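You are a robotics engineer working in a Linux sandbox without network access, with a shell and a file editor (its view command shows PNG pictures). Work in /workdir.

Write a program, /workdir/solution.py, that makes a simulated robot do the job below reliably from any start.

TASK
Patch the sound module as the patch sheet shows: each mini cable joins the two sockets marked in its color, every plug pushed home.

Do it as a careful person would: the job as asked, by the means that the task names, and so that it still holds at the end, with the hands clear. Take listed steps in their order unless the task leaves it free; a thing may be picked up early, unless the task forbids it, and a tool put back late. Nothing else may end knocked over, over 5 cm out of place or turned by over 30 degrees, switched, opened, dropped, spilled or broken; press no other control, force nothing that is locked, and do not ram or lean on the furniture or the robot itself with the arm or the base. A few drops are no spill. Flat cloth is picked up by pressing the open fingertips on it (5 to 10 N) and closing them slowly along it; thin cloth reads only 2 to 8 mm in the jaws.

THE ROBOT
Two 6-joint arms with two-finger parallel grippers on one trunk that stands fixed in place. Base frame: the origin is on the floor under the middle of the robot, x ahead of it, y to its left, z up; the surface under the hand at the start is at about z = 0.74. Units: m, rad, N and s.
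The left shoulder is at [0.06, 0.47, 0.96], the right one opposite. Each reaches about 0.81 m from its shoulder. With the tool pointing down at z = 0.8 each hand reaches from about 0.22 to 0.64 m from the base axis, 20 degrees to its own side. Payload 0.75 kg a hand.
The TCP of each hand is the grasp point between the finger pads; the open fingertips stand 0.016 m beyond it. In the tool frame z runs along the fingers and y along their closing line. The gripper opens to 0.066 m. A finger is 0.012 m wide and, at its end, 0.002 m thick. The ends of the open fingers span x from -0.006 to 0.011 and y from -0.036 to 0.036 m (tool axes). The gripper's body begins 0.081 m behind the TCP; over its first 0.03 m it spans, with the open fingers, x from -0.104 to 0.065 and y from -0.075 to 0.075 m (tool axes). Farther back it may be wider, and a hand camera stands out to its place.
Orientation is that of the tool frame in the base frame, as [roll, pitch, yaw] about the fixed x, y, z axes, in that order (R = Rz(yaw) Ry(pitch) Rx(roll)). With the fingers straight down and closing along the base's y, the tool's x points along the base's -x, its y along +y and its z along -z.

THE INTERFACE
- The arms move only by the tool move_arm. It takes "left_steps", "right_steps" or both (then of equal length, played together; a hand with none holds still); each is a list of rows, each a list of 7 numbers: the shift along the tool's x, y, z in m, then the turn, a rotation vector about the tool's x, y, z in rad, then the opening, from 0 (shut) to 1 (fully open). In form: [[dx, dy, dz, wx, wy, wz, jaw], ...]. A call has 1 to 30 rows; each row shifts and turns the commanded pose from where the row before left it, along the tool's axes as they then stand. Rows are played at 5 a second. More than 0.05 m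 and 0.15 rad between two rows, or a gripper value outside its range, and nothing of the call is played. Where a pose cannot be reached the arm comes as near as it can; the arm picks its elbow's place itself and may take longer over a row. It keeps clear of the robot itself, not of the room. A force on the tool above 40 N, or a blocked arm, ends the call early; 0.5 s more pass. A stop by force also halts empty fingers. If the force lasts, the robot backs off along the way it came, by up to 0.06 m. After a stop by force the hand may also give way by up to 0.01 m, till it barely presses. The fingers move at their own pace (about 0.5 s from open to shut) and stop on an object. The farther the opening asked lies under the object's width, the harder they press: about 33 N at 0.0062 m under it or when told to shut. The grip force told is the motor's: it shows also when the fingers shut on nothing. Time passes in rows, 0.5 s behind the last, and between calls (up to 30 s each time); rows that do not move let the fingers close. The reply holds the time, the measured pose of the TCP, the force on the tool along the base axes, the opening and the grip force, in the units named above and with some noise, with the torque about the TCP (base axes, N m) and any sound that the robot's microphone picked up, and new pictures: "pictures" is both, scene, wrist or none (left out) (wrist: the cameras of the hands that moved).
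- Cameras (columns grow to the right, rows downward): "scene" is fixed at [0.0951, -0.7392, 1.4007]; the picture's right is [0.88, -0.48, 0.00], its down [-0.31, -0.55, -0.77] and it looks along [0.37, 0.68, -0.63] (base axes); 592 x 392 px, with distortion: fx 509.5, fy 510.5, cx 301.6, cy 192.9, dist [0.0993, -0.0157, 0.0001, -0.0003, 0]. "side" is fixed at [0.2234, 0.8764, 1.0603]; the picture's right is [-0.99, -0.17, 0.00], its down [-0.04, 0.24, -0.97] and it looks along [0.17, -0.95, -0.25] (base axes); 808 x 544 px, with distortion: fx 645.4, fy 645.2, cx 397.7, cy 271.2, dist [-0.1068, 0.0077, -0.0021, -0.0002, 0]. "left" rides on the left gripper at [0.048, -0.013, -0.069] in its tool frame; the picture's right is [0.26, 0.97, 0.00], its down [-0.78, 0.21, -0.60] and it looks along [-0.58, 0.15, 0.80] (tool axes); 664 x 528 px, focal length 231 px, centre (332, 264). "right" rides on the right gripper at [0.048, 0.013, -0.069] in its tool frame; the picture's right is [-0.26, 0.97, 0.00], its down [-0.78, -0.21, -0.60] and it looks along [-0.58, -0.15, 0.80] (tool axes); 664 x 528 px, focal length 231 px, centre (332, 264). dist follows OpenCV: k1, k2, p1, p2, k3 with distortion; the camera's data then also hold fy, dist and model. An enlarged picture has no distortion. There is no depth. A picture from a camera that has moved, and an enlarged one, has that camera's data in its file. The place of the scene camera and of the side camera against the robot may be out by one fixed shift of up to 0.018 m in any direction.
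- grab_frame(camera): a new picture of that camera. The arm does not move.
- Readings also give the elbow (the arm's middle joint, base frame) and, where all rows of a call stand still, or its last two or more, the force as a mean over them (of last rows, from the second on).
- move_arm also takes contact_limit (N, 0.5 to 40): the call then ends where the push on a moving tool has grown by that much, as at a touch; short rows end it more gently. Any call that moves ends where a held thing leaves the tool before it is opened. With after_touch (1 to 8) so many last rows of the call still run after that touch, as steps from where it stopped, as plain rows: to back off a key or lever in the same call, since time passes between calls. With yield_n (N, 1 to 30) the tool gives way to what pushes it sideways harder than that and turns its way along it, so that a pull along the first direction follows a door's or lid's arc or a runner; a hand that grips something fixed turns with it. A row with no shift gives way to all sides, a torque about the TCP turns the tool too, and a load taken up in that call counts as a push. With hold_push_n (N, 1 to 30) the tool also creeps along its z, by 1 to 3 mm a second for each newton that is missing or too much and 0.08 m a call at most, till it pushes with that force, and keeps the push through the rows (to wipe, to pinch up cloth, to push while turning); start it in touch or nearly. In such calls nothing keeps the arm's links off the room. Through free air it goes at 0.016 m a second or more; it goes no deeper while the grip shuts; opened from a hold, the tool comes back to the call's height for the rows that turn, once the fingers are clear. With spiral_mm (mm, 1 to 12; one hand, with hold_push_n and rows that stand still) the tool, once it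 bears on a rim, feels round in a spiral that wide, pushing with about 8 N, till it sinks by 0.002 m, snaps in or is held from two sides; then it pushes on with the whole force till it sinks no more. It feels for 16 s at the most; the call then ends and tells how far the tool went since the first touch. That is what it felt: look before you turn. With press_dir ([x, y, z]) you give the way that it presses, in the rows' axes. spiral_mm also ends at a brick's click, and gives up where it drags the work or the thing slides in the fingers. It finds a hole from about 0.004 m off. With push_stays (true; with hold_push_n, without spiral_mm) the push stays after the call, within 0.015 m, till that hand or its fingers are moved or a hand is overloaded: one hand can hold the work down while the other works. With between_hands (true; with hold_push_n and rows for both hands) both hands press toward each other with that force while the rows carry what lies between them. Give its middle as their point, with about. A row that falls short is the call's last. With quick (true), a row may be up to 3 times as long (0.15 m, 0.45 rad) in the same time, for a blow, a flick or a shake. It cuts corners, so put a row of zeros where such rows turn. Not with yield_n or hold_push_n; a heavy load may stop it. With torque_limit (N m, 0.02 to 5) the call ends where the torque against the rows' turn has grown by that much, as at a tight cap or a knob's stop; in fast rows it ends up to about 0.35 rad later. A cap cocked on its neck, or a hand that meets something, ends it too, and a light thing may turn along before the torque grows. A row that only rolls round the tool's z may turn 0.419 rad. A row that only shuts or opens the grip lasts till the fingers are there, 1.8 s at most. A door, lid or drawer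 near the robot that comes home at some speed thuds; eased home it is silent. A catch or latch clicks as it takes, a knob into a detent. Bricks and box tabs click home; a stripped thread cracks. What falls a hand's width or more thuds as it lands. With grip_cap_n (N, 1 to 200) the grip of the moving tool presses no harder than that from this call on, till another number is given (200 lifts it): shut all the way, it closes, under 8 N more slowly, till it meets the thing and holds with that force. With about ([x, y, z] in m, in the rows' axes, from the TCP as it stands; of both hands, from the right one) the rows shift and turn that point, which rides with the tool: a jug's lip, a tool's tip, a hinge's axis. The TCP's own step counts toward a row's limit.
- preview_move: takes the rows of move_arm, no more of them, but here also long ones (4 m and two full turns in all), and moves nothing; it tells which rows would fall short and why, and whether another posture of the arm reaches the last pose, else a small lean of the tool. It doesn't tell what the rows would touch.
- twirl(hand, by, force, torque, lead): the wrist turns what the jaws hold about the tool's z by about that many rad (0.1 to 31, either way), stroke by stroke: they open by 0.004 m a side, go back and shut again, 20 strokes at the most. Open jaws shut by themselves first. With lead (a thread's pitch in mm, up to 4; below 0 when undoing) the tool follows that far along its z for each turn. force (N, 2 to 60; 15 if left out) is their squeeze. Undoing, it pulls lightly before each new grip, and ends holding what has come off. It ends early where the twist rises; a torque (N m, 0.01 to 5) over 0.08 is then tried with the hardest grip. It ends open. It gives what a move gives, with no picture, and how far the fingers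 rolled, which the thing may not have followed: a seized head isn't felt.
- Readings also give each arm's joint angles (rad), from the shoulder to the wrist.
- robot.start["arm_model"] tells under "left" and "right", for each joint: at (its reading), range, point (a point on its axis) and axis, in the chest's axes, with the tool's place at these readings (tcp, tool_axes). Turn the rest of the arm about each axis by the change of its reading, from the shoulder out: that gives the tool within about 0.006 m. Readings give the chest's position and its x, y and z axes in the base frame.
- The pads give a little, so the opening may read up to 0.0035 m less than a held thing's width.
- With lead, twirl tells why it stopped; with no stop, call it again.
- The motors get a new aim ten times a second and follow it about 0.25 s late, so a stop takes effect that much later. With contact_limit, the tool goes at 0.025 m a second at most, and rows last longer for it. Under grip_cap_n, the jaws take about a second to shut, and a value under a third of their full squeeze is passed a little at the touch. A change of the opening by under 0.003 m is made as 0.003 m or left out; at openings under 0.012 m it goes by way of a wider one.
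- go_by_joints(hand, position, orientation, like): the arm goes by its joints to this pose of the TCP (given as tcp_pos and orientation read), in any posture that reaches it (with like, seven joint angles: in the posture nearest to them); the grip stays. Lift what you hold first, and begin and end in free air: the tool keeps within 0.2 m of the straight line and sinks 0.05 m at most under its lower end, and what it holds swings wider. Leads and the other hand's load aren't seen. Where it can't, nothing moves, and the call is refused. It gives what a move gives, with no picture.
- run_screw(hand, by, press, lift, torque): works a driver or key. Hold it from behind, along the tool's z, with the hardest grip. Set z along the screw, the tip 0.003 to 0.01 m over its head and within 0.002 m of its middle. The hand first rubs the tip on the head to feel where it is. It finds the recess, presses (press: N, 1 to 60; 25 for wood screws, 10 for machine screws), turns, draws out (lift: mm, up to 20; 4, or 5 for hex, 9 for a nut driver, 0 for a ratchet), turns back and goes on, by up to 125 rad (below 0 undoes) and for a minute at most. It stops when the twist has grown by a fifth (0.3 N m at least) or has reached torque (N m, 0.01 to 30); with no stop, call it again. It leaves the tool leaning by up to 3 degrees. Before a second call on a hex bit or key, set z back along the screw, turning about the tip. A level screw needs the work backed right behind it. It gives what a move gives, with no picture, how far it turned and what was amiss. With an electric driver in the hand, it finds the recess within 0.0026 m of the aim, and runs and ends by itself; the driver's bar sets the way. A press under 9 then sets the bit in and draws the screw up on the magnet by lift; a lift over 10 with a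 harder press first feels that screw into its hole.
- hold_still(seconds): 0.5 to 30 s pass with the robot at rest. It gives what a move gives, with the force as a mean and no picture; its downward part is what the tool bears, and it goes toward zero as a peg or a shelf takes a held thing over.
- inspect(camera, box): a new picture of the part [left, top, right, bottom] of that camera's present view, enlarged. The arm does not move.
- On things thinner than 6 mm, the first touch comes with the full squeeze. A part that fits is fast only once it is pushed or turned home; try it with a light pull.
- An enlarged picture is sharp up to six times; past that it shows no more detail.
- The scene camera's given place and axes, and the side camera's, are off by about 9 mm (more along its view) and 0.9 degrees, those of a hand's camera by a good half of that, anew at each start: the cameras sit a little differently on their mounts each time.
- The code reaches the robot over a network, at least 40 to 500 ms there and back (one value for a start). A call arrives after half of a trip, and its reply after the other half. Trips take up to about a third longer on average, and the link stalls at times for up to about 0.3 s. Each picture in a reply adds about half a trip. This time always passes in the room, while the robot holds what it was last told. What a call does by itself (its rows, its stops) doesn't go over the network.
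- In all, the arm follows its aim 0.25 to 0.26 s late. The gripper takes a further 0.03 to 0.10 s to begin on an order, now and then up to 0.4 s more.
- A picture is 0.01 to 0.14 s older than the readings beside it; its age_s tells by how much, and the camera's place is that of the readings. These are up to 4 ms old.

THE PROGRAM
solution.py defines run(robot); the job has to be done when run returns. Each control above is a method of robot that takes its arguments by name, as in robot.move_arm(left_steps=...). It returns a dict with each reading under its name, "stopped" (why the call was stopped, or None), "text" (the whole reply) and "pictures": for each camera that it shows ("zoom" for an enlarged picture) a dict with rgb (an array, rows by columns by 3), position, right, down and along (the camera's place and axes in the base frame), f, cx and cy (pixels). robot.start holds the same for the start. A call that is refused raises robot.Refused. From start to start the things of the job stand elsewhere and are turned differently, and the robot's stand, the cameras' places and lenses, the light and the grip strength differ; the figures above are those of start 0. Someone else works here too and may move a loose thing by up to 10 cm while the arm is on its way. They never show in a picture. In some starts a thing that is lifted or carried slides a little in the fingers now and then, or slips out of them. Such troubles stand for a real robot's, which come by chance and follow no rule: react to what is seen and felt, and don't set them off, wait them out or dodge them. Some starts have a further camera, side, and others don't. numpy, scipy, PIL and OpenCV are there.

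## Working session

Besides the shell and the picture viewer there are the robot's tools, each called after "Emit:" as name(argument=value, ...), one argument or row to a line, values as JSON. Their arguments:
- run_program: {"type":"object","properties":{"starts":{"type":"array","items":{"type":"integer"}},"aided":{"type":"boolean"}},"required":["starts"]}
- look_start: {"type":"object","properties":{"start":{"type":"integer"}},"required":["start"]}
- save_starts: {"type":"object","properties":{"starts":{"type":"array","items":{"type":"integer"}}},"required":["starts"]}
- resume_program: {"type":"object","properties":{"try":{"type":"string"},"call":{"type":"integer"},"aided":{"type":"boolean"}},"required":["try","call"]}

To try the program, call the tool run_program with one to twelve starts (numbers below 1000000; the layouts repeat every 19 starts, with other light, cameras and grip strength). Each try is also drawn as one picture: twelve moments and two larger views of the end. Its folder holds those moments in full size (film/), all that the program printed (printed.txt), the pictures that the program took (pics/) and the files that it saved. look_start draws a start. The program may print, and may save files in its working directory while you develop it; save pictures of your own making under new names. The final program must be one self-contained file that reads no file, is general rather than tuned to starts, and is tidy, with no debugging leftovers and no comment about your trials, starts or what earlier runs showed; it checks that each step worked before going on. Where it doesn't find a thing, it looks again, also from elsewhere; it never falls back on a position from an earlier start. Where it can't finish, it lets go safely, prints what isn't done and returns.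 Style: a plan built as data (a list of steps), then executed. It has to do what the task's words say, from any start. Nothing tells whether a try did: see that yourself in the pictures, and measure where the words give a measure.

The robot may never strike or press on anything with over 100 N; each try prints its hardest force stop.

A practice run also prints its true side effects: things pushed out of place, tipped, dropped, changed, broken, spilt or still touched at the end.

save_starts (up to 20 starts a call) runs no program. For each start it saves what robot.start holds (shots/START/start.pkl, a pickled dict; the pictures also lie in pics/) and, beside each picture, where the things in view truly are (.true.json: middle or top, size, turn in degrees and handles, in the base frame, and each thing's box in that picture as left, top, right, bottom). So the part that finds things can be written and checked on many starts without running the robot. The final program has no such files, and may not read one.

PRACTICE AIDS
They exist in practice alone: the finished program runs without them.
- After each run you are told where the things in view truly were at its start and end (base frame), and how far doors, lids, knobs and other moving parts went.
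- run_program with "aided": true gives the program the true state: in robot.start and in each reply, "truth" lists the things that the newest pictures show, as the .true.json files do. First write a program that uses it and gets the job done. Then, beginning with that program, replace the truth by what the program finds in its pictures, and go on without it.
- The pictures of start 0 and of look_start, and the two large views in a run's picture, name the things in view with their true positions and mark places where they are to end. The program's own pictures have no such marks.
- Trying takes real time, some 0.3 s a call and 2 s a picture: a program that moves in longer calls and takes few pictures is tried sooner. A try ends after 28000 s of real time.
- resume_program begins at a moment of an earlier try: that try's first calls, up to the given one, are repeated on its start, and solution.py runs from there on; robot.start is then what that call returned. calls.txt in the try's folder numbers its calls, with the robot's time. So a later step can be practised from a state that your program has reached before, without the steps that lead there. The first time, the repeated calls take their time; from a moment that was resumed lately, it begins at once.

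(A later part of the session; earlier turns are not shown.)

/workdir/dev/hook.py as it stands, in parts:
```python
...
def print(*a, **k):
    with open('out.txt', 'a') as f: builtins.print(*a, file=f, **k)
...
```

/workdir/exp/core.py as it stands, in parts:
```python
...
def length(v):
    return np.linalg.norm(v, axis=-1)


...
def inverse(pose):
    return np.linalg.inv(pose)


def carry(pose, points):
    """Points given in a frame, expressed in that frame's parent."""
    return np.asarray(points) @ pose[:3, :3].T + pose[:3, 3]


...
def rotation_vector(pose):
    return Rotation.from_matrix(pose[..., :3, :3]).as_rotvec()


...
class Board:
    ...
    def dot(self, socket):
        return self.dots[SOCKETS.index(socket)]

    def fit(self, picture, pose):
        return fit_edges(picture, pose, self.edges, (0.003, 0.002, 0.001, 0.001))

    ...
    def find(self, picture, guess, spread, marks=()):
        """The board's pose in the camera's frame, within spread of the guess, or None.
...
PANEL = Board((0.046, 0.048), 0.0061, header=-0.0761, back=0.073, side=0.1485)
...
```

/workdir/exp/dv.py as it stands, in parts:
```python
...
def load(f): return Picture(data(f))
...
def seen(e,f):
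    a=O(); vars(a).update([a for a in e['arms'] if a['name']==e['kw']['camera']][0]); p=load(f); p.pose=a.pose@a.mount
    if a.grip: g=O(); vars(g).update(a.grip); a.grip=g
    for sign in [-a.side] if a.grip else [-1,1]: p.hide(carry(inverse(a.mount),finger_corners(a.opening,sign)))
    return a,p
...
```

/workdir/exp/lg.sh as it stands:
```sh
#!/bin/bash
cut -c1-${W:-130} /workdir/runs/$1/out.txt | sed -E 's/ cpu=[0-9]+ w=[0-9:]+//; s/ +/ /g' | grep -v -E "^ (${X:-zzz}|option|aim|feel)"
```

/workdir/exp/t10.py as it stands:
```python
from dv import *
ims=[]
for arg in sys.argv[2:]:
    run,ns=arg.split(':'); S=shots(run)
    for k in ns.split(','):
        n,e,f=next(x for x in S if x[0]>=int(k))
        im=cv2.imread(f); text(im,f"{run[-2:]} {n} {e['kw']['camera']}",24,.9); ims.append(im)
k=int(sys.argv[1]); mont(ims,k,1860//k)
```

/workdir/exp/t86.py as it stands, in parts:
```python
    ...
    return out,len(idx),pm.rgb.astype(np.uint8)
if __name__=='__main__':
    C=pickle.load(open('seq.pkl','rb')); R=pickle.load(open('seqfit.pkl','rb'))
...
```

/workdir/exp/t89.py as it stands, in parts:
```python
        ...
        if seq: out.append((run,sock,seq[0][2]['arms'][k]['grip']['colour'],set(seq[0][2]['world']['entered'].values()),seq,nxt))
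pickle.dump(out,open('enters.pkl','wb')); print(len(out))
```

View /workdir/v/a.png

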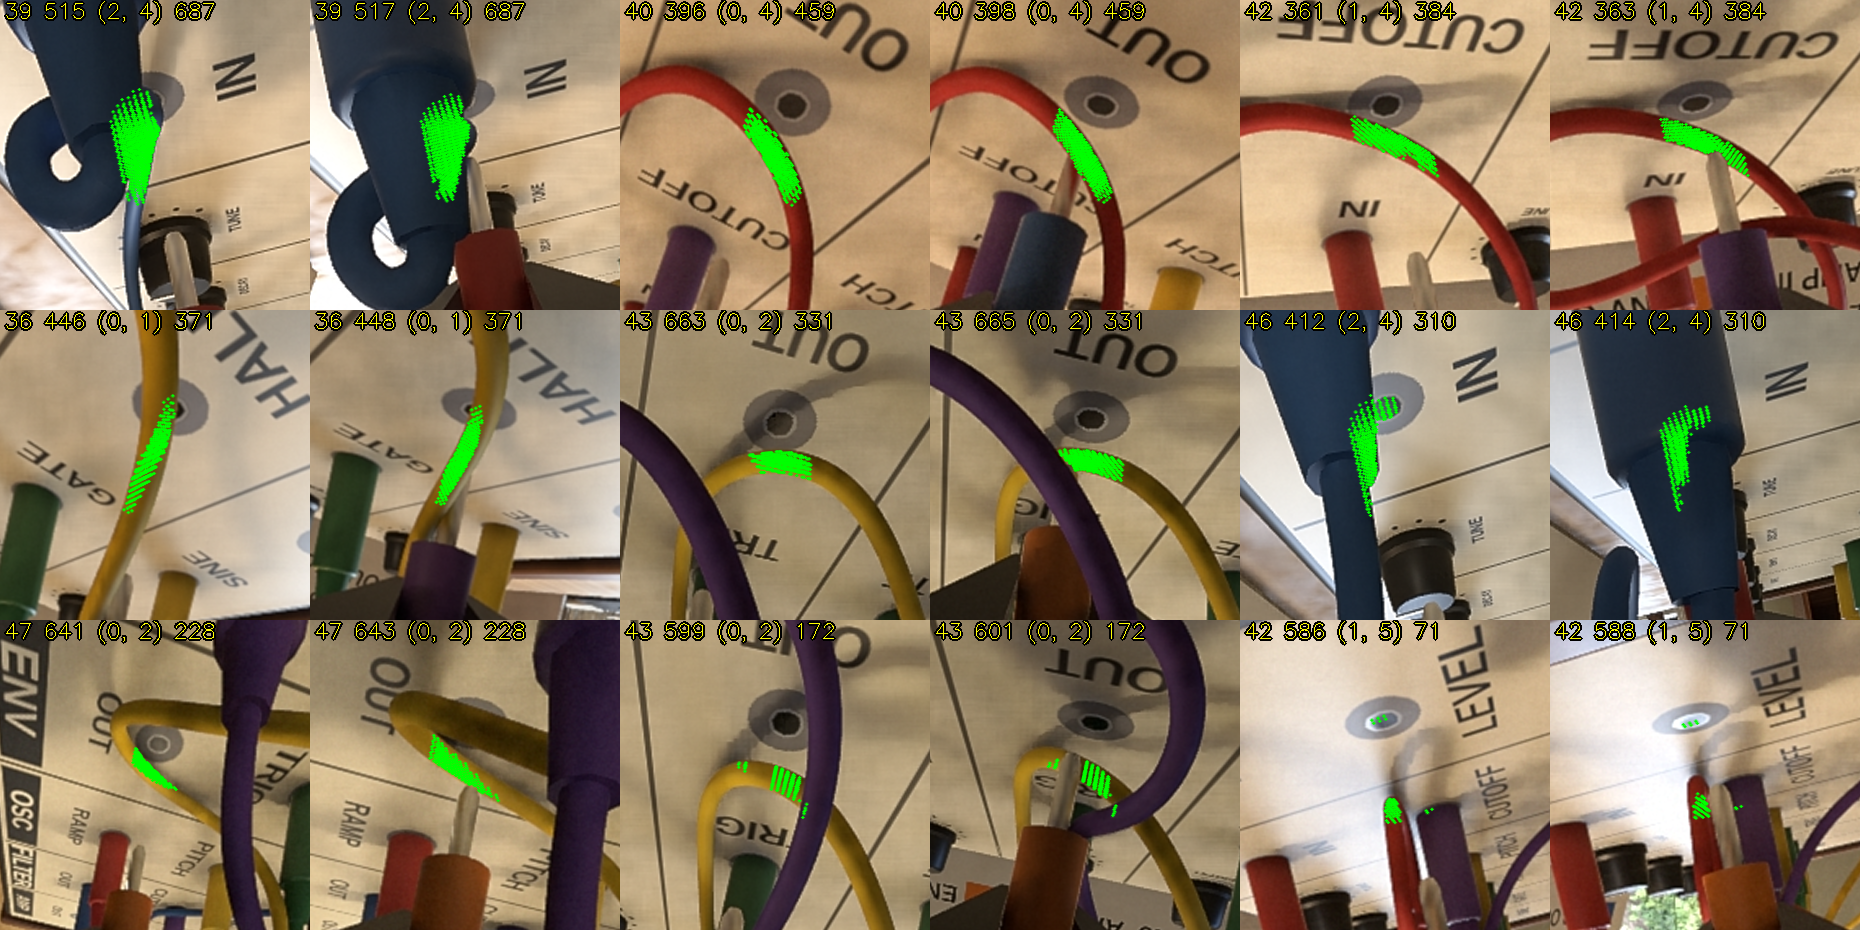

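```bash
cd /workdir/exp; cat > t91.py <<'E'
from dv import *
from multiprocessing import Pool
def work(x):
    run,sock,col,others,seq,nxt=x; rows=[]
    for n,f,e,P,z,before,ok in seq:
        a,p=seen(e,f)
        if p.focus>450: continue
        g=inverse(p.pose)@before; PANEL.find(p,g,.015); fit=PANEL.last
        d=PANEL.dot(sock); dev=(inverse(g)@fit[0]); rows.append((run,n,sock,ok,fit[1],fit[2],(carry(dev,d)-d)*1e3,np.degrees(length(rotation_vector(dev))),f,fit[0],e,z))
    return rows
if __name__=='__main__':
    R=sum(Pool(2).map(work,pickle.load(open('enters.pkl','rb'))),[]); pickle.dump(R,open('track.pkl','wb'))
    G=[r for r in R if r[5]>.6]; print(len(R),len(G),np.percentile([abs(r[6]) for r in G],[50,90,99],axis=0),np.percentile([r[7] for r in G],[50,90,99]))
    for r in R:
        if r[5]<.5 or r[4]<40: print(r[0][-2:],*r[1:5],round(r[5],2),r[6].round(1),r[7].round(1),round(r[11]*1e3))
E
time python3 t91.py
```

```text
1251 924 [[0.2777 0.2582 0.271 ]
 [1.423  1.1616 1.204 ]
 [2.6592 2.9324 3.1401]] [0.1544 0.3822 0.7809]
36 541 (2, 5) True 101 0.46 [-1.   0.9  1.2] 0.2 27
36 543 (2, 5) False 94 0.41 [-0.5  1.9  1. ] 0.2 9
36 546 (2, 5) True 98 0.45 [ 0.2  0.4 -0.7] 0.2 11
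36 548 (2, 5) False 81 0.35 [-0.6 -0.3  1. ] 0.4 0
36 549 (2, 5) True 129 0.46 [-1.   1.6  1. ] 0.6 -1
36 551 (2, 5) False 76 0.36 [ 0.1 -1.2 -0. ] 0.6 -7
36 552 (2, 5) True 119 0.47 [-0.1 -0.2  0.1] 0.4 -7
36 678 (1, 5) False 128 0.43 [-0.5  0.6  0.5] 0.1 -2
36 679 (1, 5) True 135 0.49 [-0.6  0.9  0.6] 0.2 -3
36 681 (1, 5) False 119 0.41 [ 0.1 -1.8  0.2] 0.4 -9
37 494 (2, 5) False 101 0.42 [0.9 0.2 0.1] 0.1 -1
37 497 (2, 5) False 99 0.39 [ 0.3  0.4 -0.2] 0.2 -1
37 512 (2, 5) True 108 0.48 [ 0.4 -0.4  0.2] 0.2 2
38 416 (2, 5) True 98 0.47 [-0.1 -0.6 -0.1] 0.3 -5
38 605 (1, 5) False 136 0.44 [ 0.7 -0.9  0.6] 0.2 -2
38 608 (1, 5) False 115 0.37 [ 0.5 -1.3  0.1] 0.4 -7
38 609 (1, 5) True 127 0.47 [ 0.5 -0.1 -0. ] 0.2 -7
39 331 (2, 5) False 86 0.41 [-1.6  1.   1.6] 0.2 30
39 335 (2, 5) False 86 0.42 [ 1.7  0.1 -0.2] 0.3 9
39 338 (2, 5) False 83 0.39 [-0.9  0.2 -1. ] 0.1 11
39 341 (2, 5) False 76 0.41 [ 0.8 -1.4 -0.2] 0.3 -5
39 342 (2, 5) True 131 0.47 [ 0.7 -0.2 -0.3] 0.1 -4
39 344 (2, 5) False 60 0.3 [-0.1  1.5 -0.6] 0.4 -8
39 345 (2, 5) False 130 0.46 [-0.1  0.3 -0.2] 0.1 -8
39 356 (2, 5) True 125 0.46 [ 0.6 -1.3  0.4] 0.3 9
39 358 (2, 5) True 112 0.47 [-0.5 -0.1 -0.5] 0.2 7
39 360 (2, 5) True 108 0.47 [ 0.8 -0.1 -0.1] 0.3 -3
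39 362 (2, 5) False 104 0.42 [ 0.2 -0.6 -0.2] 0.1 -7
39 437 (2, 4) True 126 0.5 [-0.1  0.4  0.2] 0.2 5
39 444 (2, 4) True 127 0.49 [-0.1  0.3 -0.7] 0.2 5
39 448 (2, 4) False 111 0.44 [ 0.6 -0.1  0.7] 0.5 0
39 454 (2, 4) True 126 0.47 [-0.1  0.1  0.8] 0.3 11
39 459 (2, 4) False 116 0.42 [0.2 0.  0. ] 0.1 0
39 460 (2, 4) True 122 0.5 [ 0.4 -0.4  0.3] 0.3 -1
39 462 (2, 4) True 114 0.46 [0.  0.3 0.3] 0.1 10
39 465 (2, 4) False 119 0.42 [-0.3  0.1 -0.1] 0.1 5
39 469 (2, 4) True 126 0.46 [-0.1 -0.3 -0.4] 0.2 6
39 473 (2, 4) True 113 0.45 [-0.2  0.1 -0.3] 0.1 13
39 476 (2, 4) False 110 0.4 [ 0.4 -0.5  0. ] 0.3 1
39 477 (2, 4) True 120 0.47 [ 0.4 -0.5  0.1] 0.4 0
39 492 (2, 4) True 131 0.5 [ 0.1 -0.  -0.3] 0.2 0
39 504 (2, 4) True 123 0.47 [-0.3 -0.1 -0.2] 0.2 0
39 519 (2, 4) True 124 0.48 [-0.1 -0.2 -0.3] 0.2 6
39 521 (2, 4) True 129 0.48 [-0.6  0.1 -0.1] 0.2 5
39 523 (2, 4) False 106 0.43 [ 0.9 -0.1 -0.6] 0.1 -3
39 526 (2, 4) False 108 0.4 [ 0.2  0.9 -0.8] 0.3 -5
39 527 (2, 4) True 136 0.48 [ 0.   1.  -0.8] 0.3 -5
39 616 (1, 5) False 124 0.39 [ 0.6  0.5 -0.4] 0.6 -4
39 617 (1, 5) False 129 0.44 [ 0.5  0.3 -0.4] 0.7 -4
39 628 (1, 5) True 151 0.5 [ 0.7 -0.8 -0.7] 0.2 9
39 630 (1, 5) True 152 0.49 [-1.   0.4 -0.3] 0.1 10
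39 632 (1, 5) True 148 0.49 [ 0.9 -0.4 -0.1] 0.2 -3
39 634 (1, 5) False 135 0.44 [-0.1  0.1 -0.1] 0.2 -9
39 635 (1, 5) False 138 0.45 [-0.2  0.6 -0.1] 0.2 -9
39 654 (1, 5) False 130 0.41 [0.2 0.4 0. ] 0.6 -3
39 655 (1, 5) True 152 0.49 [0.3 0.3 0.2] 0.9 -3
39 657 (1, 5) False 124 0.42 [-0.2 -1.1 -0.1] 1.1 -7
39 658 (1, 5) False 134 0.41 [-0.5 -0.3 -0.1] 0.9 -7
39 673 (1, 5) False 120 0.4 [ 0.4 -0.9  0.1] 0.3 -5
39 674 (1, 5) False 136 0.44 [ 0.4 -0.7  0.2] 0.2 -5
41 144 (1, 0) True 130 0.46 [-0.1  0.   0.3] 0.2 -4
41 146 (1, 0) False 110 0.44 [ 0.3 -0.5  0.1] 0.2 -8
42 281 (2, 4) False 32 0.39 [0.2 2.9 5.3] 2.7 31
42 466 (2, 5) True 119 0.48 [ 2.9 -2.6  0. ] 0.6 8
42 468 (2, 5) False 101 0.38 [-0.1  0.7  0.5] 0.4 6
42 471 (2, 5) False 116 0.44 [ 1.4 -1.  -0.4] 0.3 -3
42 474 (2, 5) True 116 0.47 [ 0.5  0.1 -0.2] 0.2 -7
42 576 (1, 5) False 134 0.44 [ 1.9 -0.9 -0. ] 0.2 -4
42 577 (1, 5) False 128 0.44 [ 1.8 -0.6  0. ] 0.3 -4
42 598 (1, 5) False 129 0.44 [ 1.3 -0.6  0.1] 0.1 -1
42 599 (1, 5) False 131 0.45 [ 1.1 -0.8  0.1] 0.2 -1
42 616 (1, 5) True 141 0.49 [ 1.4 -0.7 -0.4] 0.2 -2
42 618 (1, 5) True 129 0.46 [ 0.8 -0.   0.2] 0.1 -9
42 634 (0, 2) True 136 0.48 [-0.1  1.9  1. ] 0.5 29
43 168 (1, 0) True 145 0.45 [ 0.7 -1.4  0.1] 0.0 -3
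43 170 (1, 0) False 123 0.36 [ 0.1  2.1 -0. ] 0.2 -8
43 171 (1, 0) True 134 0.49 [ 0.1  1.2 -0.1] 0.3 -8
43 578 (1, 5) False 134 0.44 [1.8 1.9 0.6] 0.2 -3
43 581 (1, 5) False 135 0.43 [0.2 0.2 0.2] 0.1 -5
44 380 (2, 5) True 104 0.45 [0.5 0.  0.5] 0.3 -3
44 382 (2, 5) True 100 0.46 [-0.5  0.5  0. ] 0.2 -7
46 340 (2, 5) False 108 0.45 [-0.2  0.4  0. ] 0.5 -7
46 341 (2, 5) True 156 0.5 [-0.4  1.6  0. ] 0.3 -7
46 423 (2, 4) True 118 0.48 [-0.   0.1  0.2] 0.1 10
46 426 (2, 4) True 121 0.48 [-0.3 -0.2 -0. ] 0.2 -3
46 428 (2, 4) False 109 0.42 [-0.4  1.  -0.2] 0.3 -8
46 429 (2, 4) True 126 0.48 [-0.1  0.5  0.2] 0.2 -8
46 518 (1, 5) True 157 0.5 [ 0.2  0.1 -0.3] 0.1 -7
47 501 (0, 2) False 85 0.3 [-1.2  1.6  2.4] 0.3 32
47 502 (0, 2) False 92 0.31 [-1.5  1.5  2.3] 0.5 32
47 511 (0, 2) False 90 0.3 [-0.9 -0.5  0.9] 0.3 30
47 512 (0, 2) False 91 0.3 [-0.5  1.9  2.3] 0.5 30
47 521 (0, 2) False 82 0.29 [-15.1   3.4   4.7] 0.6 30
47 522 (0, 2) False 84 0.27 [-1.2  5.2  4.1] 1.1 30
47 531 (0, 2) False 75 0.19 [-7.4 -6.7 -1.4] 0.9 31
47 532 (0, 2) False 131 0.44 [-2.   0.3  2.9] 0.4 31
47 622 (1, 5) True 118 0.47 [ 0.1 -0.8  0. ] 0.4 -8
47 640 (0, 2) False 81 0.29 [-1.3  1.1  1.8] 0.3 31
47 643 (0, 2) True 108 0.49 [ 0.3 -0.   0.9] 0.3 11
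47 645 (0, 2) True 120 0.5 [-0.3  0.1 -0.5] 0.1 12
47 647 (0, 2) True 116 0.5 [ 0.1 -0.1  0. ] 0.1 12
47 649 (0, 2) False 87 0.43 [ 0.8  0.4 -0. ] 0.0 0
47 650 (0, 2) True 105 0.49 [0.8 0.5 0.1] 0.1 0
47 652 (0, 2) True 105 0.46 [-1.2 -0.4 -0. ] 0.1 12
47 654 (0, 2) True 101 0.45 [ 0.6 -0.4 -0.3] 0.2 8
47 656 (0, 2) True 106 0.47 [-0.3  0.4 -0. ] 0.1 8
47 658 (0, 2) False 83 0.45 [0.9 0.4 0.2] 0.2 -3
47 659 (0, 2) True 97 0.47 [0.9 0.4 0.3] 0.3 -4
47 661 (0, 2) True 86 0.45 [ 0.2  0.1 -0.1] 0.2 -5
real	1m56.023s
user	3m30.336s
sys	0m5.467s
```

```bash
cd /workdir; for s in $(seq 36 47); do grep -E "^ +(over|touch|shut|neighbour|pick|option)" runs/031_start$s/out.txt | awk -v s=$s '/option/{o=o" "$4"/"$5} /pick/{p=o; o=""} /over/{sub(/^ +over /,""); split($0,a,"]"); ov=a[1]} /touch/{t=$0; getline; print s, ov"]", t, $1,$2, p}' | sed -E 's/ +/ /g' | cut -c1-150; done | head -90
```

```text
36 [ 1.2 -0.3 0.7] touch 8.1 0.7562 [-2.8 2.2 19.8] shut 0.0099 0.0/0 0.0/0
36 [ 0.7 0.1 -0.4] touch 8.9 0.7564 [-8.2 1.4 17.3] shut 0.0099 0.0/0
36 [ 1. 4.4 -1.4] touch 6.2 0.7555 [-12.2 -10.8 21. ] shut 0.0099 0.0/0 0.0/0
36 [ 0.8 -0.1 -3.7] touch 10.8 0.7563 [-11.8 5.4 27.2] neighbour 0.0127 0.0/0 0.0/0
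36 [ 0.8 -0.1 -3.7] touch 6.4 0.7564 [-6. 2.1 14.1] shut 0.0099 0.0/0 0.0/0
36 [-1.2 -0.3 -1.3] touch 5.7 0.7557 [-9.3 -9.1 15.6] shut 0.0099 0.0/0 0.0/0 0.0/0 0.0/0
36 [-0.1 1. 0.3] touch 7.8 0.7556 [-7.2 -5.6 13.2] neighbour 0.0152 0.05/0 0.08/0
36 [-0.1 1. 0.3] touch 7.0 0.7552 [-4.9 -2. 5.8] shut 0.0096 0.05/0 0.08/0
37 [ 0.2 -0.8 3.5] touch 4.6 0.7564 [-7. 3.3 8.2] shut 0.01 0.0/0 0.0/0
37 [0.7 2. 0.4] touch 9.4 0.7554 [-2.9 3.3 9.3] neighbour 0.0132 0.0/0 0.0/0
37 [0.7 2. 0.4] touch 4.5 0.7554 [-4. 3.9 8.3] shut 0.0099 0.0/0 0.0/0
37 [-0.8 0.5 -3.2] touch 10.1 0.756 [-10.5 -2.3 8.8] shut 0.01 0.0/0 0.0/0
37 [-0.7 0.1 1.3] touch 8.0 0.7554 [-7.9 5.8 8.2] shut 0.0097 0.12/0 0.11/0
37 [-1.4 -1.3 0.4] touch 7.8 0.7556 [-9.9 -5.1 12.2] shut 0.0097 0.0/0 0.0/0
38 [0.4 1.3 3.6] touch 4.5 0.7569 [-6.3 3.6 6.8] shut 0.0099 0.0/0 0.0/0
38 [ 1.4 -0.2 -0.3] touch 6.6 0.7565 [-13.3 2.6 17.3] shut 0.0099 0.0/0 0.0/0
38 [ 0.1 -1.4 3.9] touch 3.4 0.7567 [-10.9 -7.6 28.8] neighbour 0.0139 0.0/0 0.0/0
38 [ 0.1 -1.4 3.9] touch 6.4 0.757 [-2.6 -2.6 5.3] shut 0.0099 0.0/0 0.0/0
38 [-1.8 0.1 0.1] touch 7.1 0.7567 [-3.1 3. 15.7] neighbour 0.0175 0.0/0 0.0/0
38 [-1.8 0.1 0.1] touch 4.5 0.7569 [-2.3 1.4 11.6] shut 0.0099 0.0/0 0.0/0
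38 [-2.9 2.1 -2.3] touch 5.8 0.7577 [-13.5 -7.5 19.9] neighbour 0.0154 0.0/0 0.0/0
38 [-2.9 2.1 -2.3] touch 5.9 0.7575 [-6.4 -4.3 7.8] shut 0.0099 0.0/0 0.0/0
38 [-3.4 -0.5 0.5] touch 6.6 0.7565 [-9.8 -2.2 14. ] shut 0.0097 0.0/0 0.0/0
39 [-0.6 0.7 -1.6] touch 4.8 0.7544 [-14.2 17.2 20.7] shut 0.0099 0.0/0 0.0/0 0.15/0
39 [ 0.3 -1.6 -0.2] touch 7.0 0.7548 [-9.4 4.8 18.7] shut 0.0097 0.0/0 0.0/0
39 [1.8 0.1 0.2] touch 4.8 0.7546 [-8.9 12.1 19.8] shut 0.0099 0.0/0 0.0/0 0.0/0
39 [-0.7 -0.7 0.4] touch 4.4 0.7592 [-11. -6.8 25.4] neighbour 0.0121 0.0/0 0.0/0
39 [-0.7 -0.7 0.4] touch 5.7 0.7586 [-4.6 -1.9 3.3] shut 0.0099 0.0/0 0.0/0
39 [-0.9 -1.3 4. ] touch 4.4 0.7574 [-6.5 -2.2 7.8] shut 0.0099 0.0/1 0.15/3
39 [ 1. -0.9 -0.8] touch 8.9 0.7562 [-10.4 -0.4 14.9] shut 0.0099 0.0/0
40 [ 3.4 -0.3 3.7] touch 3.5 0.7567 [-7.9 6.1 17.4] shut 0.0099 0.0/0 0.0/0
40 [0.6 0.9 0.7] touch 7.4 0.7564 [-6.8 1.9 26.4] shut 0.0099 0.0/0 0.0/0
40 [-2.6 -1.2 0.4] touch 5.5 0.7576 [-9. -6.3 16.1] shut 0.0101 0.0/0 0.06/0
40 [-0.4 0.9 1.4] touch 5.4 0.7564 [-7.9 5.4 28.2] shut 0.0099 0.0/0 0.0/0
40 [-2.5 -0.7 1.8] touch 5.8 0.7577 [-4.4 -3.7 16.6] shut 0.0099 0.0/0 0.0/0
40 [-1.4 -1.8 0. ] touch 7.3 0.7575 [-10.3 -5.7 16.4] shut 0.0097 0.0/0 0.0/0
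41 [-1.3 -0.7 0.2] touch 2.5 0.7564 [-12.6 8.2 20.8] shut 0.0099 0.1/0 0.0/0
41 [-0.7 -2.5 2. ] touch 6.7 0.7565 [-6.3 2.2 14.1] shut 0.0099 0.0/0 0.0/0
41 [-1.2 -1.4 -1.4] touch 8.0 0.756 [-5.1 -2.4 10.1] shut 0.0099 0.29/0 0.09/0
41 [-0.4 -2.4 -1.6] touch 0.6 0.764 [-17.4 9.1 29.3] option left 0.46/0 0.51/0
41 [ 3. -2.3 -3.1] touch 4.1 0.7623 [-3.5 -4.4 24. ] shut 0.0099 0.4/0
41 [-1.2 1.4 3. ] touch 2.7 0.7555 [-8.3 -5.6 13.3] neighbour 0.0163 0.0/0 0.0/0
41 [-1.2 1.4 3. ] touch 2.2 0.7591 [-3.8 -2.8 0.2] shut 0.0099 0.0/0 0.0/0
42 [ 1.5 -0.9 3.6] touch 2.6 0.756 [-9.3 4.3 7.4] shut 0.0099 0.0/0 0.0/0
42 [-0.1 3.5 -0.3] touch 9.2 0.7553 [-8. 2.1 21.1] shut 0.0099 0.0/0 0.0/0
42 [-1.5 -0.1 1. ] touch 7.8 0.7571 [-6.9 -6.4 12.3] shut 0.0099 0.0/0 0.0/0
42 [1.1 1.7 2.2] touch 10.4 0.7555 [-1.3 1.2 3.6] shut 0.0099 0.0/0 0.0/0
42 [-0.7 0.9 2. ] touch 3.7 0.7572 [-9.7 -9.5 15.7] shut 0.0099 0.0/0 0.0/0
42 [-1.2 -1.8 -2.8] touch 9.3 0.7572 [-11.2 -5.6 17.2] shut 0.0099 0.0/0 0.0/0
43 [-2.5 1.1 0.9] touch 6.3 0.7569 [-15.1 4. 14.4] shut 0.0099 0.0/0 0.0/0
43 [-2.6 3.7 0.1] touch 8.7 0.7568 [-5.4 0.4 9.2] shut 0.0099 0.0/0 0.0/0
43 [ 0.5 -1.9 2. ] touch 5.1 0.7545 [-5.9 -6.6 11.3] shut 0.0099 0.0/0 0.0/0
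43 [-1.1 3.5 -0.2] touch 7.6 0.7567 [-11. 6.9 18.3] shut 0.0099 0.0/0 0.0/0
43 [-0.7 -0.9 -4.2] touch 6.4 0.7544 [-14.9 -8.8 16.5] shut 0.0099 0.0/0 0.0/0
43 [-2.3 1.9 -0.7] touch 7.0 0.7552 [-9.1 -4.2 17.9] neighbour 0.017 0.0/0 0.0/0
43 [-2.3 1.9 -0.7] touch 4.2 0.7558 [-4.1 -1.9 1.5] shut 0.0099 0.0/0 0.0/0
44 [-0.2 1.1 1.4] touch 4.7 0.7552 [-7.1 5.1 13.7] shut 0.0099 0.0/0 0.0/0
44 [-0.4 -0.1 1.9] touch 7.2 0.7556 [-5.2 2.7 12.5] shut 0.0099 0.0/0 0.0/0
44 [0.3 2. 2.5] touch 5.4 0.7559 [-5.7 -3.5 18.7] shut 0.0099 0.0/0 0.0/0
44 [-0.1 -0.5 1. ] touch 6.3 0.7556 [-8.5 4.2 17.3] shut 0.0096 0.0/0 0.0/0
44 [0.4 1.1 2. ] touch 4.3 0.7559 [-8.2 -7.1 19.7] shut 0.0099 0.0/0 0.0/0
44 [1.5 2.4 3. ] touch 5.5 0.756 [-3.4 -1.6 15.2] shut 0.0099 0.0/0 0.0/0
45 [-0. 0.2 1.9] touch 4.1 0.7552 [-11.8 4.3 21.2] shut 0.0096 0.0/0 0.0/0
45 [-0.7 -0.2 2.1] touch 5.1 0.7556 [-12.8 -1.6 9.4] shut 0.0096 0.0/0 0.0/0
45 [ 2.7 -0.2 -0.8] touch 7.5 0.7524 [-10.9 -9.9 18.8] shut 0.0099 0.0/0 0.0/0
45 [-0.1 -0.1 2.1] touch 4.6 0.7554 [-15. 2.3 15.8] neighbour 0.015 0.0/0 0.0/0
45 [-0.1 -0.1 2.1] touch 4.3 0.7555 [-6.3 1.2 5.3] shut 0.0099 0.0/0 0.0/0
45 [-1.1 1.6 -1.9] touch 6.0 0.7567 [-6.9 8.8 9.1] shut 0.0096 0.0/0 0.0/0 0.0/0 0.0/0
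45 [0.8 0.5 0.9] touch 6.5 0.7556 [-8.8 1.9 14.6] shut 0.0099 0.0/0
46 [-1.4 -0.5 -1.3] touch 6.1 0.7573 [-5.8 4.7 3.7] shut 0.0098 0.0/0 0.0/0 0.0/0
46 [-2.1 1.7 0.9] touch 6.0 0.7574 [-13.7 8.3 24.9] neighbour 0.0122 0.0/0 0.0/0
46 [-2.1 1.7 0.9] touch 7.6 0.7572 [-4.8 3. 6.2] shut 0.0098 0.0/0 0.0/0
46 [ 0.7 -0.7 -1. ] touch 6.3 0.7574 [-8.4 6.6 12.6] shut 0.0098 0.0/0 0.0/0
46 [-1.4 -1.7 3.5] touch 3.0 0.7564 [-8.9 -2.8 23.7] shut 0.0098 0.0/0 0.0/0
46 [ 0.9 -0.6 1.4] touch 4.5 0.7563 [-12.2 -4.9 18.4] shut 0.0098 0.19/0 0.0/0
46 [ 1.5 -2.1 1.6] touch 6.6 0.7561 [-4.6 -3.7 26.7] shut 0.0098 0.0/0 0.0/0
47 [-0.8 -1.7 -0. ] touch 5.9 0.7573 [-13.3 2.8 14.9] shut 0.0098 0.0/0 0.0/0
47 [-2.1 1.1 0.6] touch 5.2 0.7557 [-6.2 -8.9 8.2] shut 0.0098 0.0/0 0.0/0 0.0/0 0.0/0
47 [1.6 2.6 3.3] touch 5.1 0.7559 [-9.8 0.7 25.1] neighbour 0.0131 0.0/0 0.0/0
47 [1.6 2.6 3.3] touch 5.8 0.7559 [-8.1 1. 11.6] shut 0.0098 0.0/0 0.0/0
47 [-0.1 2.4 3.2] touch 3.9 0.7563 [-5.8 -4.8 17.3] neighbour 0.0158 0.0/0 0.0/0
47 [-0.1 2.4 3.2] touch 5.6 0.7574 [-3.6 -1.3 0.7] shut 0.0098 0.0/0 0.0/0
47 [0.4 1.2 2.6] touch 4.7 0.7557 [-8.7 4.1 27.2] neighbour 0.0156 0.0/0 0.0/0
47 [0.4 1.2 2.6] touch 5.3 0.7559 [-5.4 2.4 8.8] shut 0.0098 0.0/0 0.0/0
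47 [-0.1 -0.7 0.4] touch 6.9 0.7565 [-9.7 -5.6 11.2] shut 0.0098 0.0/0 0.0/0
47 [-0.8 -0. -0.7] touch 13.4 0.7576 [1.1 1.5 1.1] shut 0.01 0.0/0
```

```bash
cd /workdir; W=140 exp/lg.sh 031_start41 | awk '/^\[3[0-9][0-9] .*pick/{f=1} f' | head -40; grep -n "pick purple" runs/031_start41/out.txt | head -2
```

```text
[307 t=404] pick purple
 pick [5.53, inf, 5.76, inf] left [0.415 0.331 0.74 ] 85.0 0.024499999999999997
 over [ -2.9 -6.2 -42.2] [0.4159 0.3262 0.741 ] [-0.99 0.13 0.04] [ 1.4 -0.6 2.3]
 over [ 3.2 1.8 -4.3] [0.4155 0.3252 0.7417] [-0.99 0.14 0.01] [-4.7 1.1 9.1]
 over [ 4.4 3.3 -2.6] [0.4164 0.323 0.7425] [-0.99 0.13 0.04] [ 4.8 -5.9 18.7]
 over [ 5.2 -1.2 -2.7] [0.4141 0.3237 0.7422] [-0.99 0.13 -0. ] [ 6.6 -3.1 6.1]
 over [ 3. -2.3 -3.1] [0.4143 0.3236 0.7422] [-0.99 0.13 -0. ] [ 8.9 -2. 6.9]
 touch 4.1 0.7623 [-3.5 -4.4 24. ]
 shut 0.0099 [ 0.6 -0.8 -1.8]
 resting [ 0. 0. -0.004] 240 1.3 [ 0.4 0.4 -0.4 -0.7 0.5 -0.4] 0.099
[324 t=419] swivel left
 swivel 0.0143 [-7.9 4.7 18. ]
 grip 1.01 back 28.6 depth -3.7 [68. -1.4]
 swivel 0.0145 [-5.3 3. 12. ]
 grip 0.99 back 28.1 depth -5.5 [69.1 -2.2]
 swivel 0.0145 [-4.6 3.2 15.1]
 grip 0.99 back 28.1 depth -5.5 [68.9 -2. ]
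[333 t=435] lift left
[336 t=450] take_hanging right
 approach 10 -28 0.051 [ 0.51 0.14 1.56 0.9 1.01 -0.68] [0.433 0. 0.973] [ 0. -0. -1.]
 not seen 0.08
 approach 30 -21 0.043 [ 0.33 0.75 1.48 1.75 1.14 -2.47] [ 0.568 -0.014 0.895] [ 0.57 0.49 -0.66]
 not seen 0.025
 not seen 0.045
 not seen 0.08
purple: the purple plug is not where it was expected
[349 t=465] recover purple
 grip 0.89 back 28.1 depth -5.5 [65.3 -8.4]
[353 t=469] take_hanging right
 approach -60 -28 0.051 [ 1.31 0.18 1.5 -0.91 1.1 1.97] [0.433 0. 0.973] [ 0. -0. -1.]
 approach -50 -14 0.033 [ 1.26 1. 1.26 -1.97 1.39 2.84] [0.522 0.054 0.907] [ 0.76 0.2 -0.62]
 not seen 0.025
 not seen 0.045
 not seen 0.08
purple: the purple plug is not where it was expected
[365 t=490] recover purple
 grip 0.89 back 28.9 depth -3.2 [64.4 -7.2]
[369 t=494] take_hanging right
 approach 20 -7 0.071 [ 0.49 0.03 2.15 1.82 0.79 -2.05] [0.433 0. 0.973] [ 0. -0. -1.]
 not seen 0.08
259:[295 t=391 cpu=49 w=00:07:57] pick purple
270:[307 t=404 cpu=51 w=00:09:13] pick purple
```

```bash
cd /workdir/exp; python3 t10.py 4 031_start41:296,300,302,304,308,312,318,326,346,362,400,420; sed -n 259,270p ../runs/031_start41/out.txt | cut -c1-200
```

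```text
[295 t=391 cpu=49 w=00:07:57] pick purple
      option left 5.4 0.46 0
      option left 5.4 0.51 0
   pick [5.43, inf, 5.43, inf] left [0.411 0.339 0.739] 85.0 0.024499999999999997
   over [  0.7  -4.  -40.8] [0.4106 0.3345 0.742 ] [-1.   -0.06 -0.  ] [0.1 0.2 1.2]
   over [-0.4 -2.4 -1.6] [0.4103 0.3322 0.7422] [-1.   -0.05 -0.  ] [-2.2  1.4  7.9]
   touch 0.6 0.764 [-17.4   9.1  29.3]
   STOPPED 304 stopped in row 1 (left hand): the held thing left the tool; the commanded pose is now the measured one
   STOPPED 305 stopped in row 1 (left hand): the held thing left the tool; the commanded pose is now the measured one
purple: a move ended early (stopped in row 1 (left hand): the held thing left the tool; the commanded pose is now the measured one)
[305 t=402 cpu=50 w=00:09:02] recover purple
[307 t=404 cpu=51 w=00:09:13] pick purple
```

View /workdir/v/a.png

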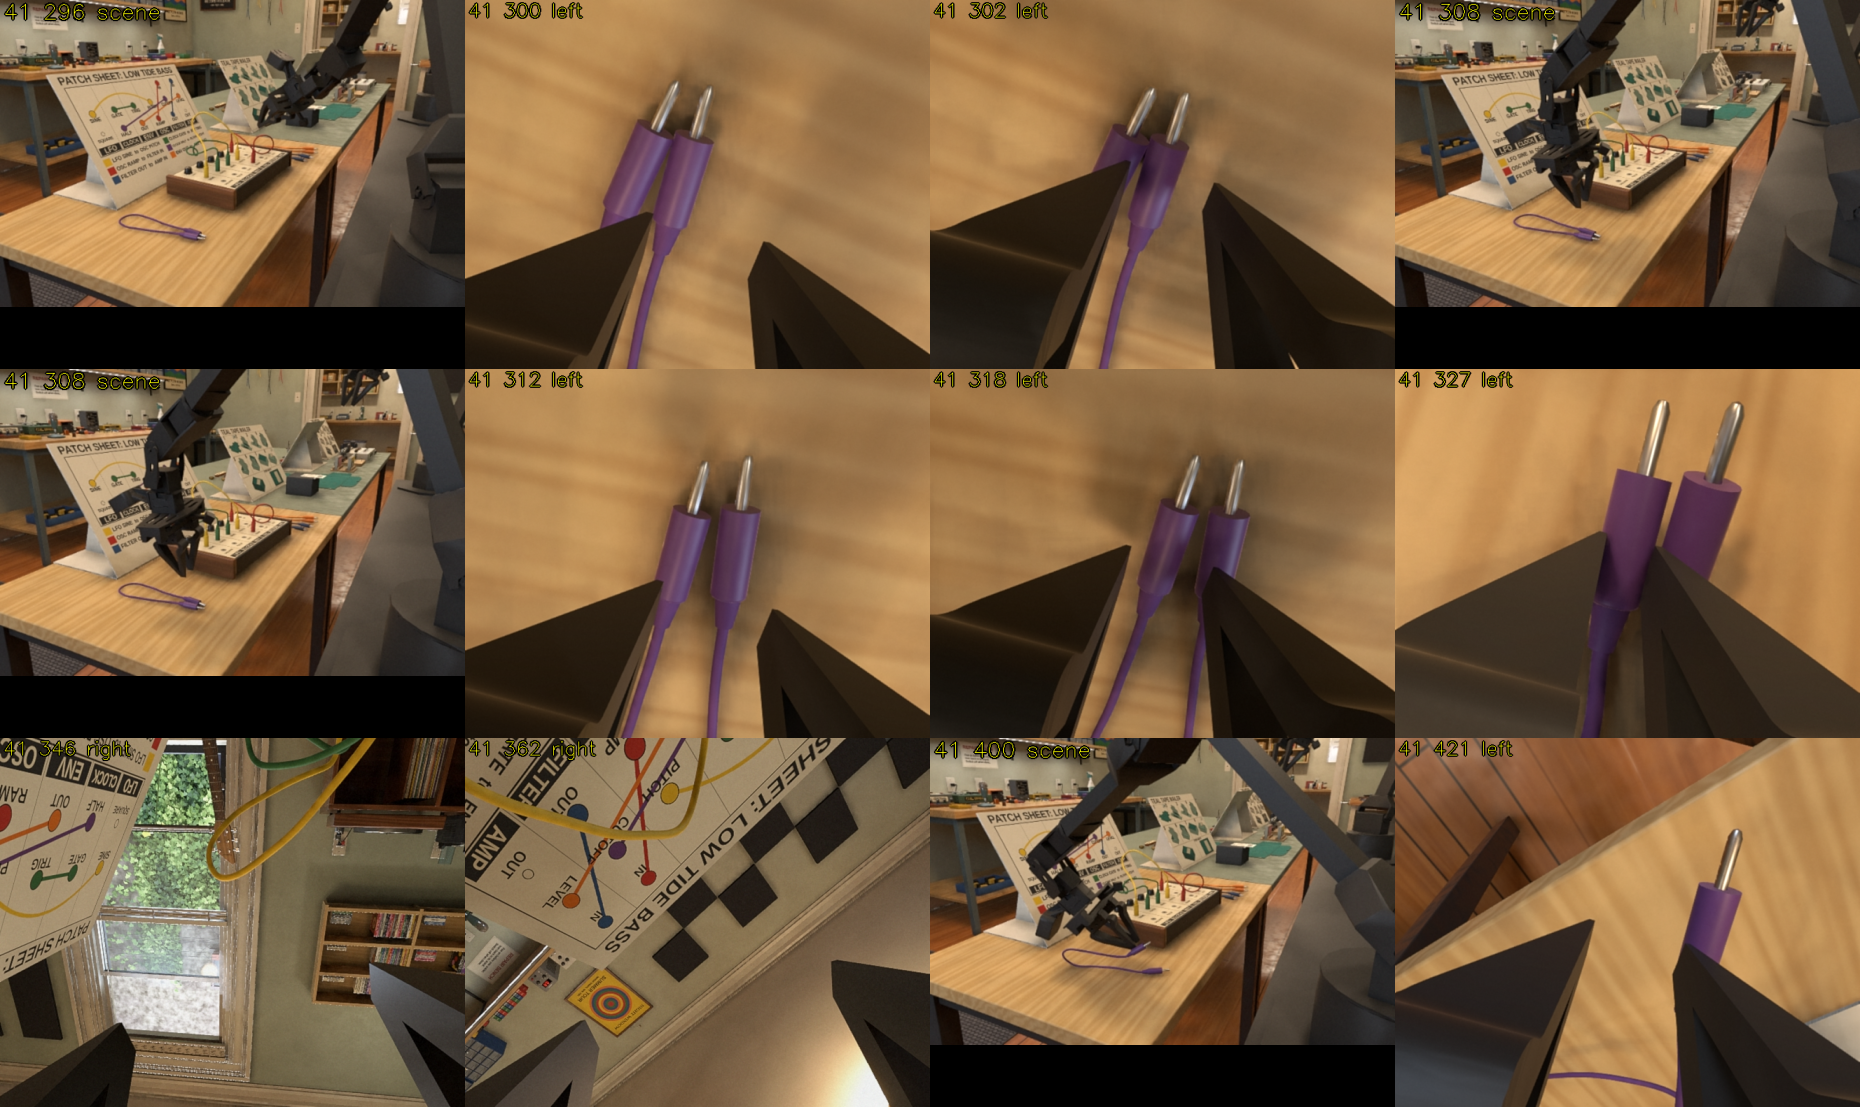

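```bash
cd /workdir; W=150 exp/lg.sh 031_start45 | awk '/^\[5[5-9][0-9] .*pick blue/{f=1} f' | grep -v "grip " | head -64 | tail -56; W=150 exp/lg.sh 031_start36 | grep -B12 "orange plug is not where" | grep -v "grip "
```

```text
 swivel 0.0075 [ 1.4 -0.3 6.7]
[577 t=750] lift left
[579 t=758] take_hanging right
 approach 20 -35 0.052 [ 0.41 0.36 1.29 0.99 1.31 -0.74] [0.436 0. 0.973] [ 0. -0. -1.]
 approach -30 -35 0.01 [ 0.9 0.61 0.62 -0.11 1.49 0.88] [ 0.453 -0.015 0.986] [-0.36 -0.4 -0.85]
 home [-55.7 6.1 25.9] 6.1 [-0.29 -0.34 -0.89] [-5.6 -6.2 -3.8]
 home [-19.3 3.8 18.4] 3.1 [-0.21 -0.48 -0.85] [ 0.6 -0.2 1.8]
 home [-6.7 8.8 -3.1] 0.2 [-0.23 -0.42 -0.88] [-0.1 0. 1.4]
 home [-6.9 7.9 -4.8] 3.8 [-0.29 -0.4 -0.87] [1.5 2.9 1.8]
blue: the right hand cannot go straight there
[591 t=772] recover blue
[595 t=776] take_hanging right
 approach 10 -28 0.051 [ 0.5 0.15 1.55 0.9 1.01 -0.67] [0.436 0. 0.973] [ 0. -0. -1.]
 approach -10 -21 0.015 [0.82 0.44 0.94 0.08 1.21 0.31] [ 0.461 -0.007 0.987] [-0.18 -0.29 -0.94]
 home [-62. 3.7 36.4] 9.4 [-0.23 -0.44 -0.87] [-5.1 -5.5 -3. ]
blue: the right hand cannot go straight there
[601 t=785] recover blue
[605 t=789] take_hanging right
 approach -50 -7 0.071 [ 1.48 0.42 1.56 -1.39 1.33 2.07] [0.436 0. 0.973] [ 0. -0. -1.]
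 approach -50 -21 0.047 [ 1.32 0.68 0.84 -1.14 1.41 1.39] [0.45 0.026 1.028] [-0.16 -0.4 -0.9 ]
 home [-90.1 -10.8 23.5] 1.9 [-0.19 -0.39 -0.9 ] [-2.4 -6.6 -1.3]
 home [-16.6 -5.4 6.8] 1.8 [-0.14 -0.4 -0.9 ] [-4. -8. -1.5]
 home [ 2.9 -0.6 3.9] 4.0 [-0.1 -0.42 -0.9 ] [0.5 0.1 1.9]
 home [ 3.4 -0.1 -4.1] 2.7 [-0.15 -0.44 -0.89] [3.3 9.7 0.1]
 home [-1.9 0.9 1. ] 0.0 [-0.05 -0.42 -0.91] [ 0. 0.6 -2.6]
 shut 0.0096 [ 0.5 0.6 -0.2]
[622 t=807] take_hanging right
[622 t=807] spread
 approach 10 -21 0.014 [ 0.77 0.51 0.83 0.33 1.27 -0.16] [0.451 0.022 0.995] [-0.02 -0.27 -0.96]
 not seen 0.025
 home [-58.7 -36.1 45.9] 3.3 [-0.03 -0.32 -0.95] [-4.9 -5.4 -3. ]
 home [-15.3 4.9 12.5] 1.6 [-0.02 -0.31 -0.95] [-7.9 -7. -3.8]
 home [-4.2 2.9 2.7] 1.2 [-0.03 -0.31 -0.95] [-4. -4.2 -1.8]
 home [-4.2 1.5 -1. ] 5.5 [-0.1 -0.39 -0.92] [-1. -3. 0.2]
blue: the right hand cannot go straight there
[638 t=834] recover blue
[642 t=838] take_hanging right
 approach -70 -28 0.051 [ 1.35 0.34 1.26 -0.93 1.31 2.05] [0.436 0. 0.973] [ 0. -0. -1.]
 approach -70 -35 0.038 [ 1.26 0.61 0.93 -1.08 1.29 1.91] [0.482 0.026 1.022] [ 0.14 -0.19 -0.97]
 home [-52.5 -4.6 58.7] 1.5 [ 0.15 -0.19 -0.97] [-3.1 -7. -2.7]
 home [-9.6 -4.6 13.5] 1.9 [ 0.16 -0.2 -0.97] [-3.1 -7.5 -1.2]
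 home [ 0. -1.4 0.6] 0.2 [ 0.13 -0.2 -0.97] [-1.3 -2.1 0.4]
 shut 0.0096 [-2.9 -5.8 -0.1]
[655 t=852] spread
[658 t=858] hover ('right', (2, 5), 48)
 hover 2.51 [ 0.91 0.93 1.15 -1.02 0.63 1.44]
 panel [-5.1 23.6 10.9] 134 0.79
[660 t=862] enter ('right', (2, 5), 48)
 pin [ 4.4 -3.1 26.8] [-1. -0.1] 56 0.83 [-4.2 -4.8 1. ] 3
 pin [ 2.2 -0.4 8.9] [0.6 0.1] 69 0.74 [0.7 1.2 1.2] 4
 try -0.3 [0. 0. 0.]
 pin [1.1 0.3 7.4] [ 0.5 -0.4] 70 0.71 [-0.3 -1.2 1. ] 5
 pin [1. 2. 6.7] [ 0.3 -0.4] 72 0.71 [1.9 1. 1.3] 6
 standing 1.08 [-0.2 -0.1 -2.7] [-1. -1.2] rim 2.6 held [-0.1 -0.1 -2.6] [ 0.1 -2.6 3.6]
 drive 5 False [ 0.2 -0.4 -5.4] [-0.2 2.8 3. ]
 standing 1.06 [ 0.1 -0.3 -7.1] [ 0.2 -1.1] rim 7.1 held [-0.2 -0.2 -7.1] [-0.2 2.8 3. ]
 drive 5 False [-0.1 1. -4.2] [-3. 0.9 6.1]
 standing 1.0 [-0.9 0.3 -7.7] [-4.3 1.7] rim 7.3 held [ 2.2 0.6 -7.8] [-3. 0.9 6.1]
[584 t=794] push_home ('left', (0, 4), 48)
 HEARD 585 heard: snap
 drive 30 True [-0.6 0.6 -6.2] [ 2.8 -0.1 -1.2]
 standing 0.84 [ -3. -0. -14.1] [-6.1 -1.5] rim 14.0 held [ 2.4 2.2 -18.9] [ 2.8 -0.1 -1.2]
[589 t=801] pick orange
 pick [inf, 1.95, inf, 2.25] right [ 0.334 -0.308 0.752] 85.0 0.024499999999999997
 over [ 9.5 2.7 -46.7] [ 0.3243 -0.3018 0.7442] [-1. -0.02 -0.01] [ 4. 2.3 -2.4]
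 not seen 0.025
 not seen 0.045
 not seen 0.07
orange: the orange plug is not where it was expected
```

```bash
cd /workdir; cat runs/031_start*/out.txt | grep approach | awk '{$1=$1};1' | python3 -c "
import sys,re,numpy as np
R=[]
for l in sys.stdin:
    v=[float(x) for x in re.findall(r'-?\d+\.?\d*(?:e-?\d+)?',l)]
    if len(v)==15 and v[-1]>-0.999 or (len(v)==15 and abs(v[10])>1e-4): R.append(v)
R=np.array(R); s=np.where(R[:,3]>0,-1,1); np.set_printoptions(precision=3,suppress=True)
print(len(R)); P=[5,25,50,75,95]
print('x',np.percentile(R[:,9],P)); print('y toward taker',np.percentile(R[:,10]*s,P)); print('z',np.percentile(R[:,11],P)); print('ax',np.percentile(R[:,12],P)); print('ay toward taker',np.percentile(R[:,13]*s,P)); print('q3',np.percentile(R[:,5],P)); print('q5',np.percentile(R[:,7],P)); print('turn',np.percentile(R[:,0]*s,P))
"
```

```text
100
x [0.294 0.331 0.389 0.415 0.451]
y toward taker [-0.023 -0.01  -0.002  0.009  0.02 ]
z [0.954 0.977 0.988 1.001 1.027]
ax [-0.403 -0.105  0.02   0.06   0.14 ]
ay toward taker [-0.131 -0.07   0.     0.195  0.4  ]
q3 [0.7   1.105 1.705 1.86  1.97 ]
q5 [0.61  0.68  0.815 1.272 1.601]
turn [-30. -10.   0.   0.  50.]
```

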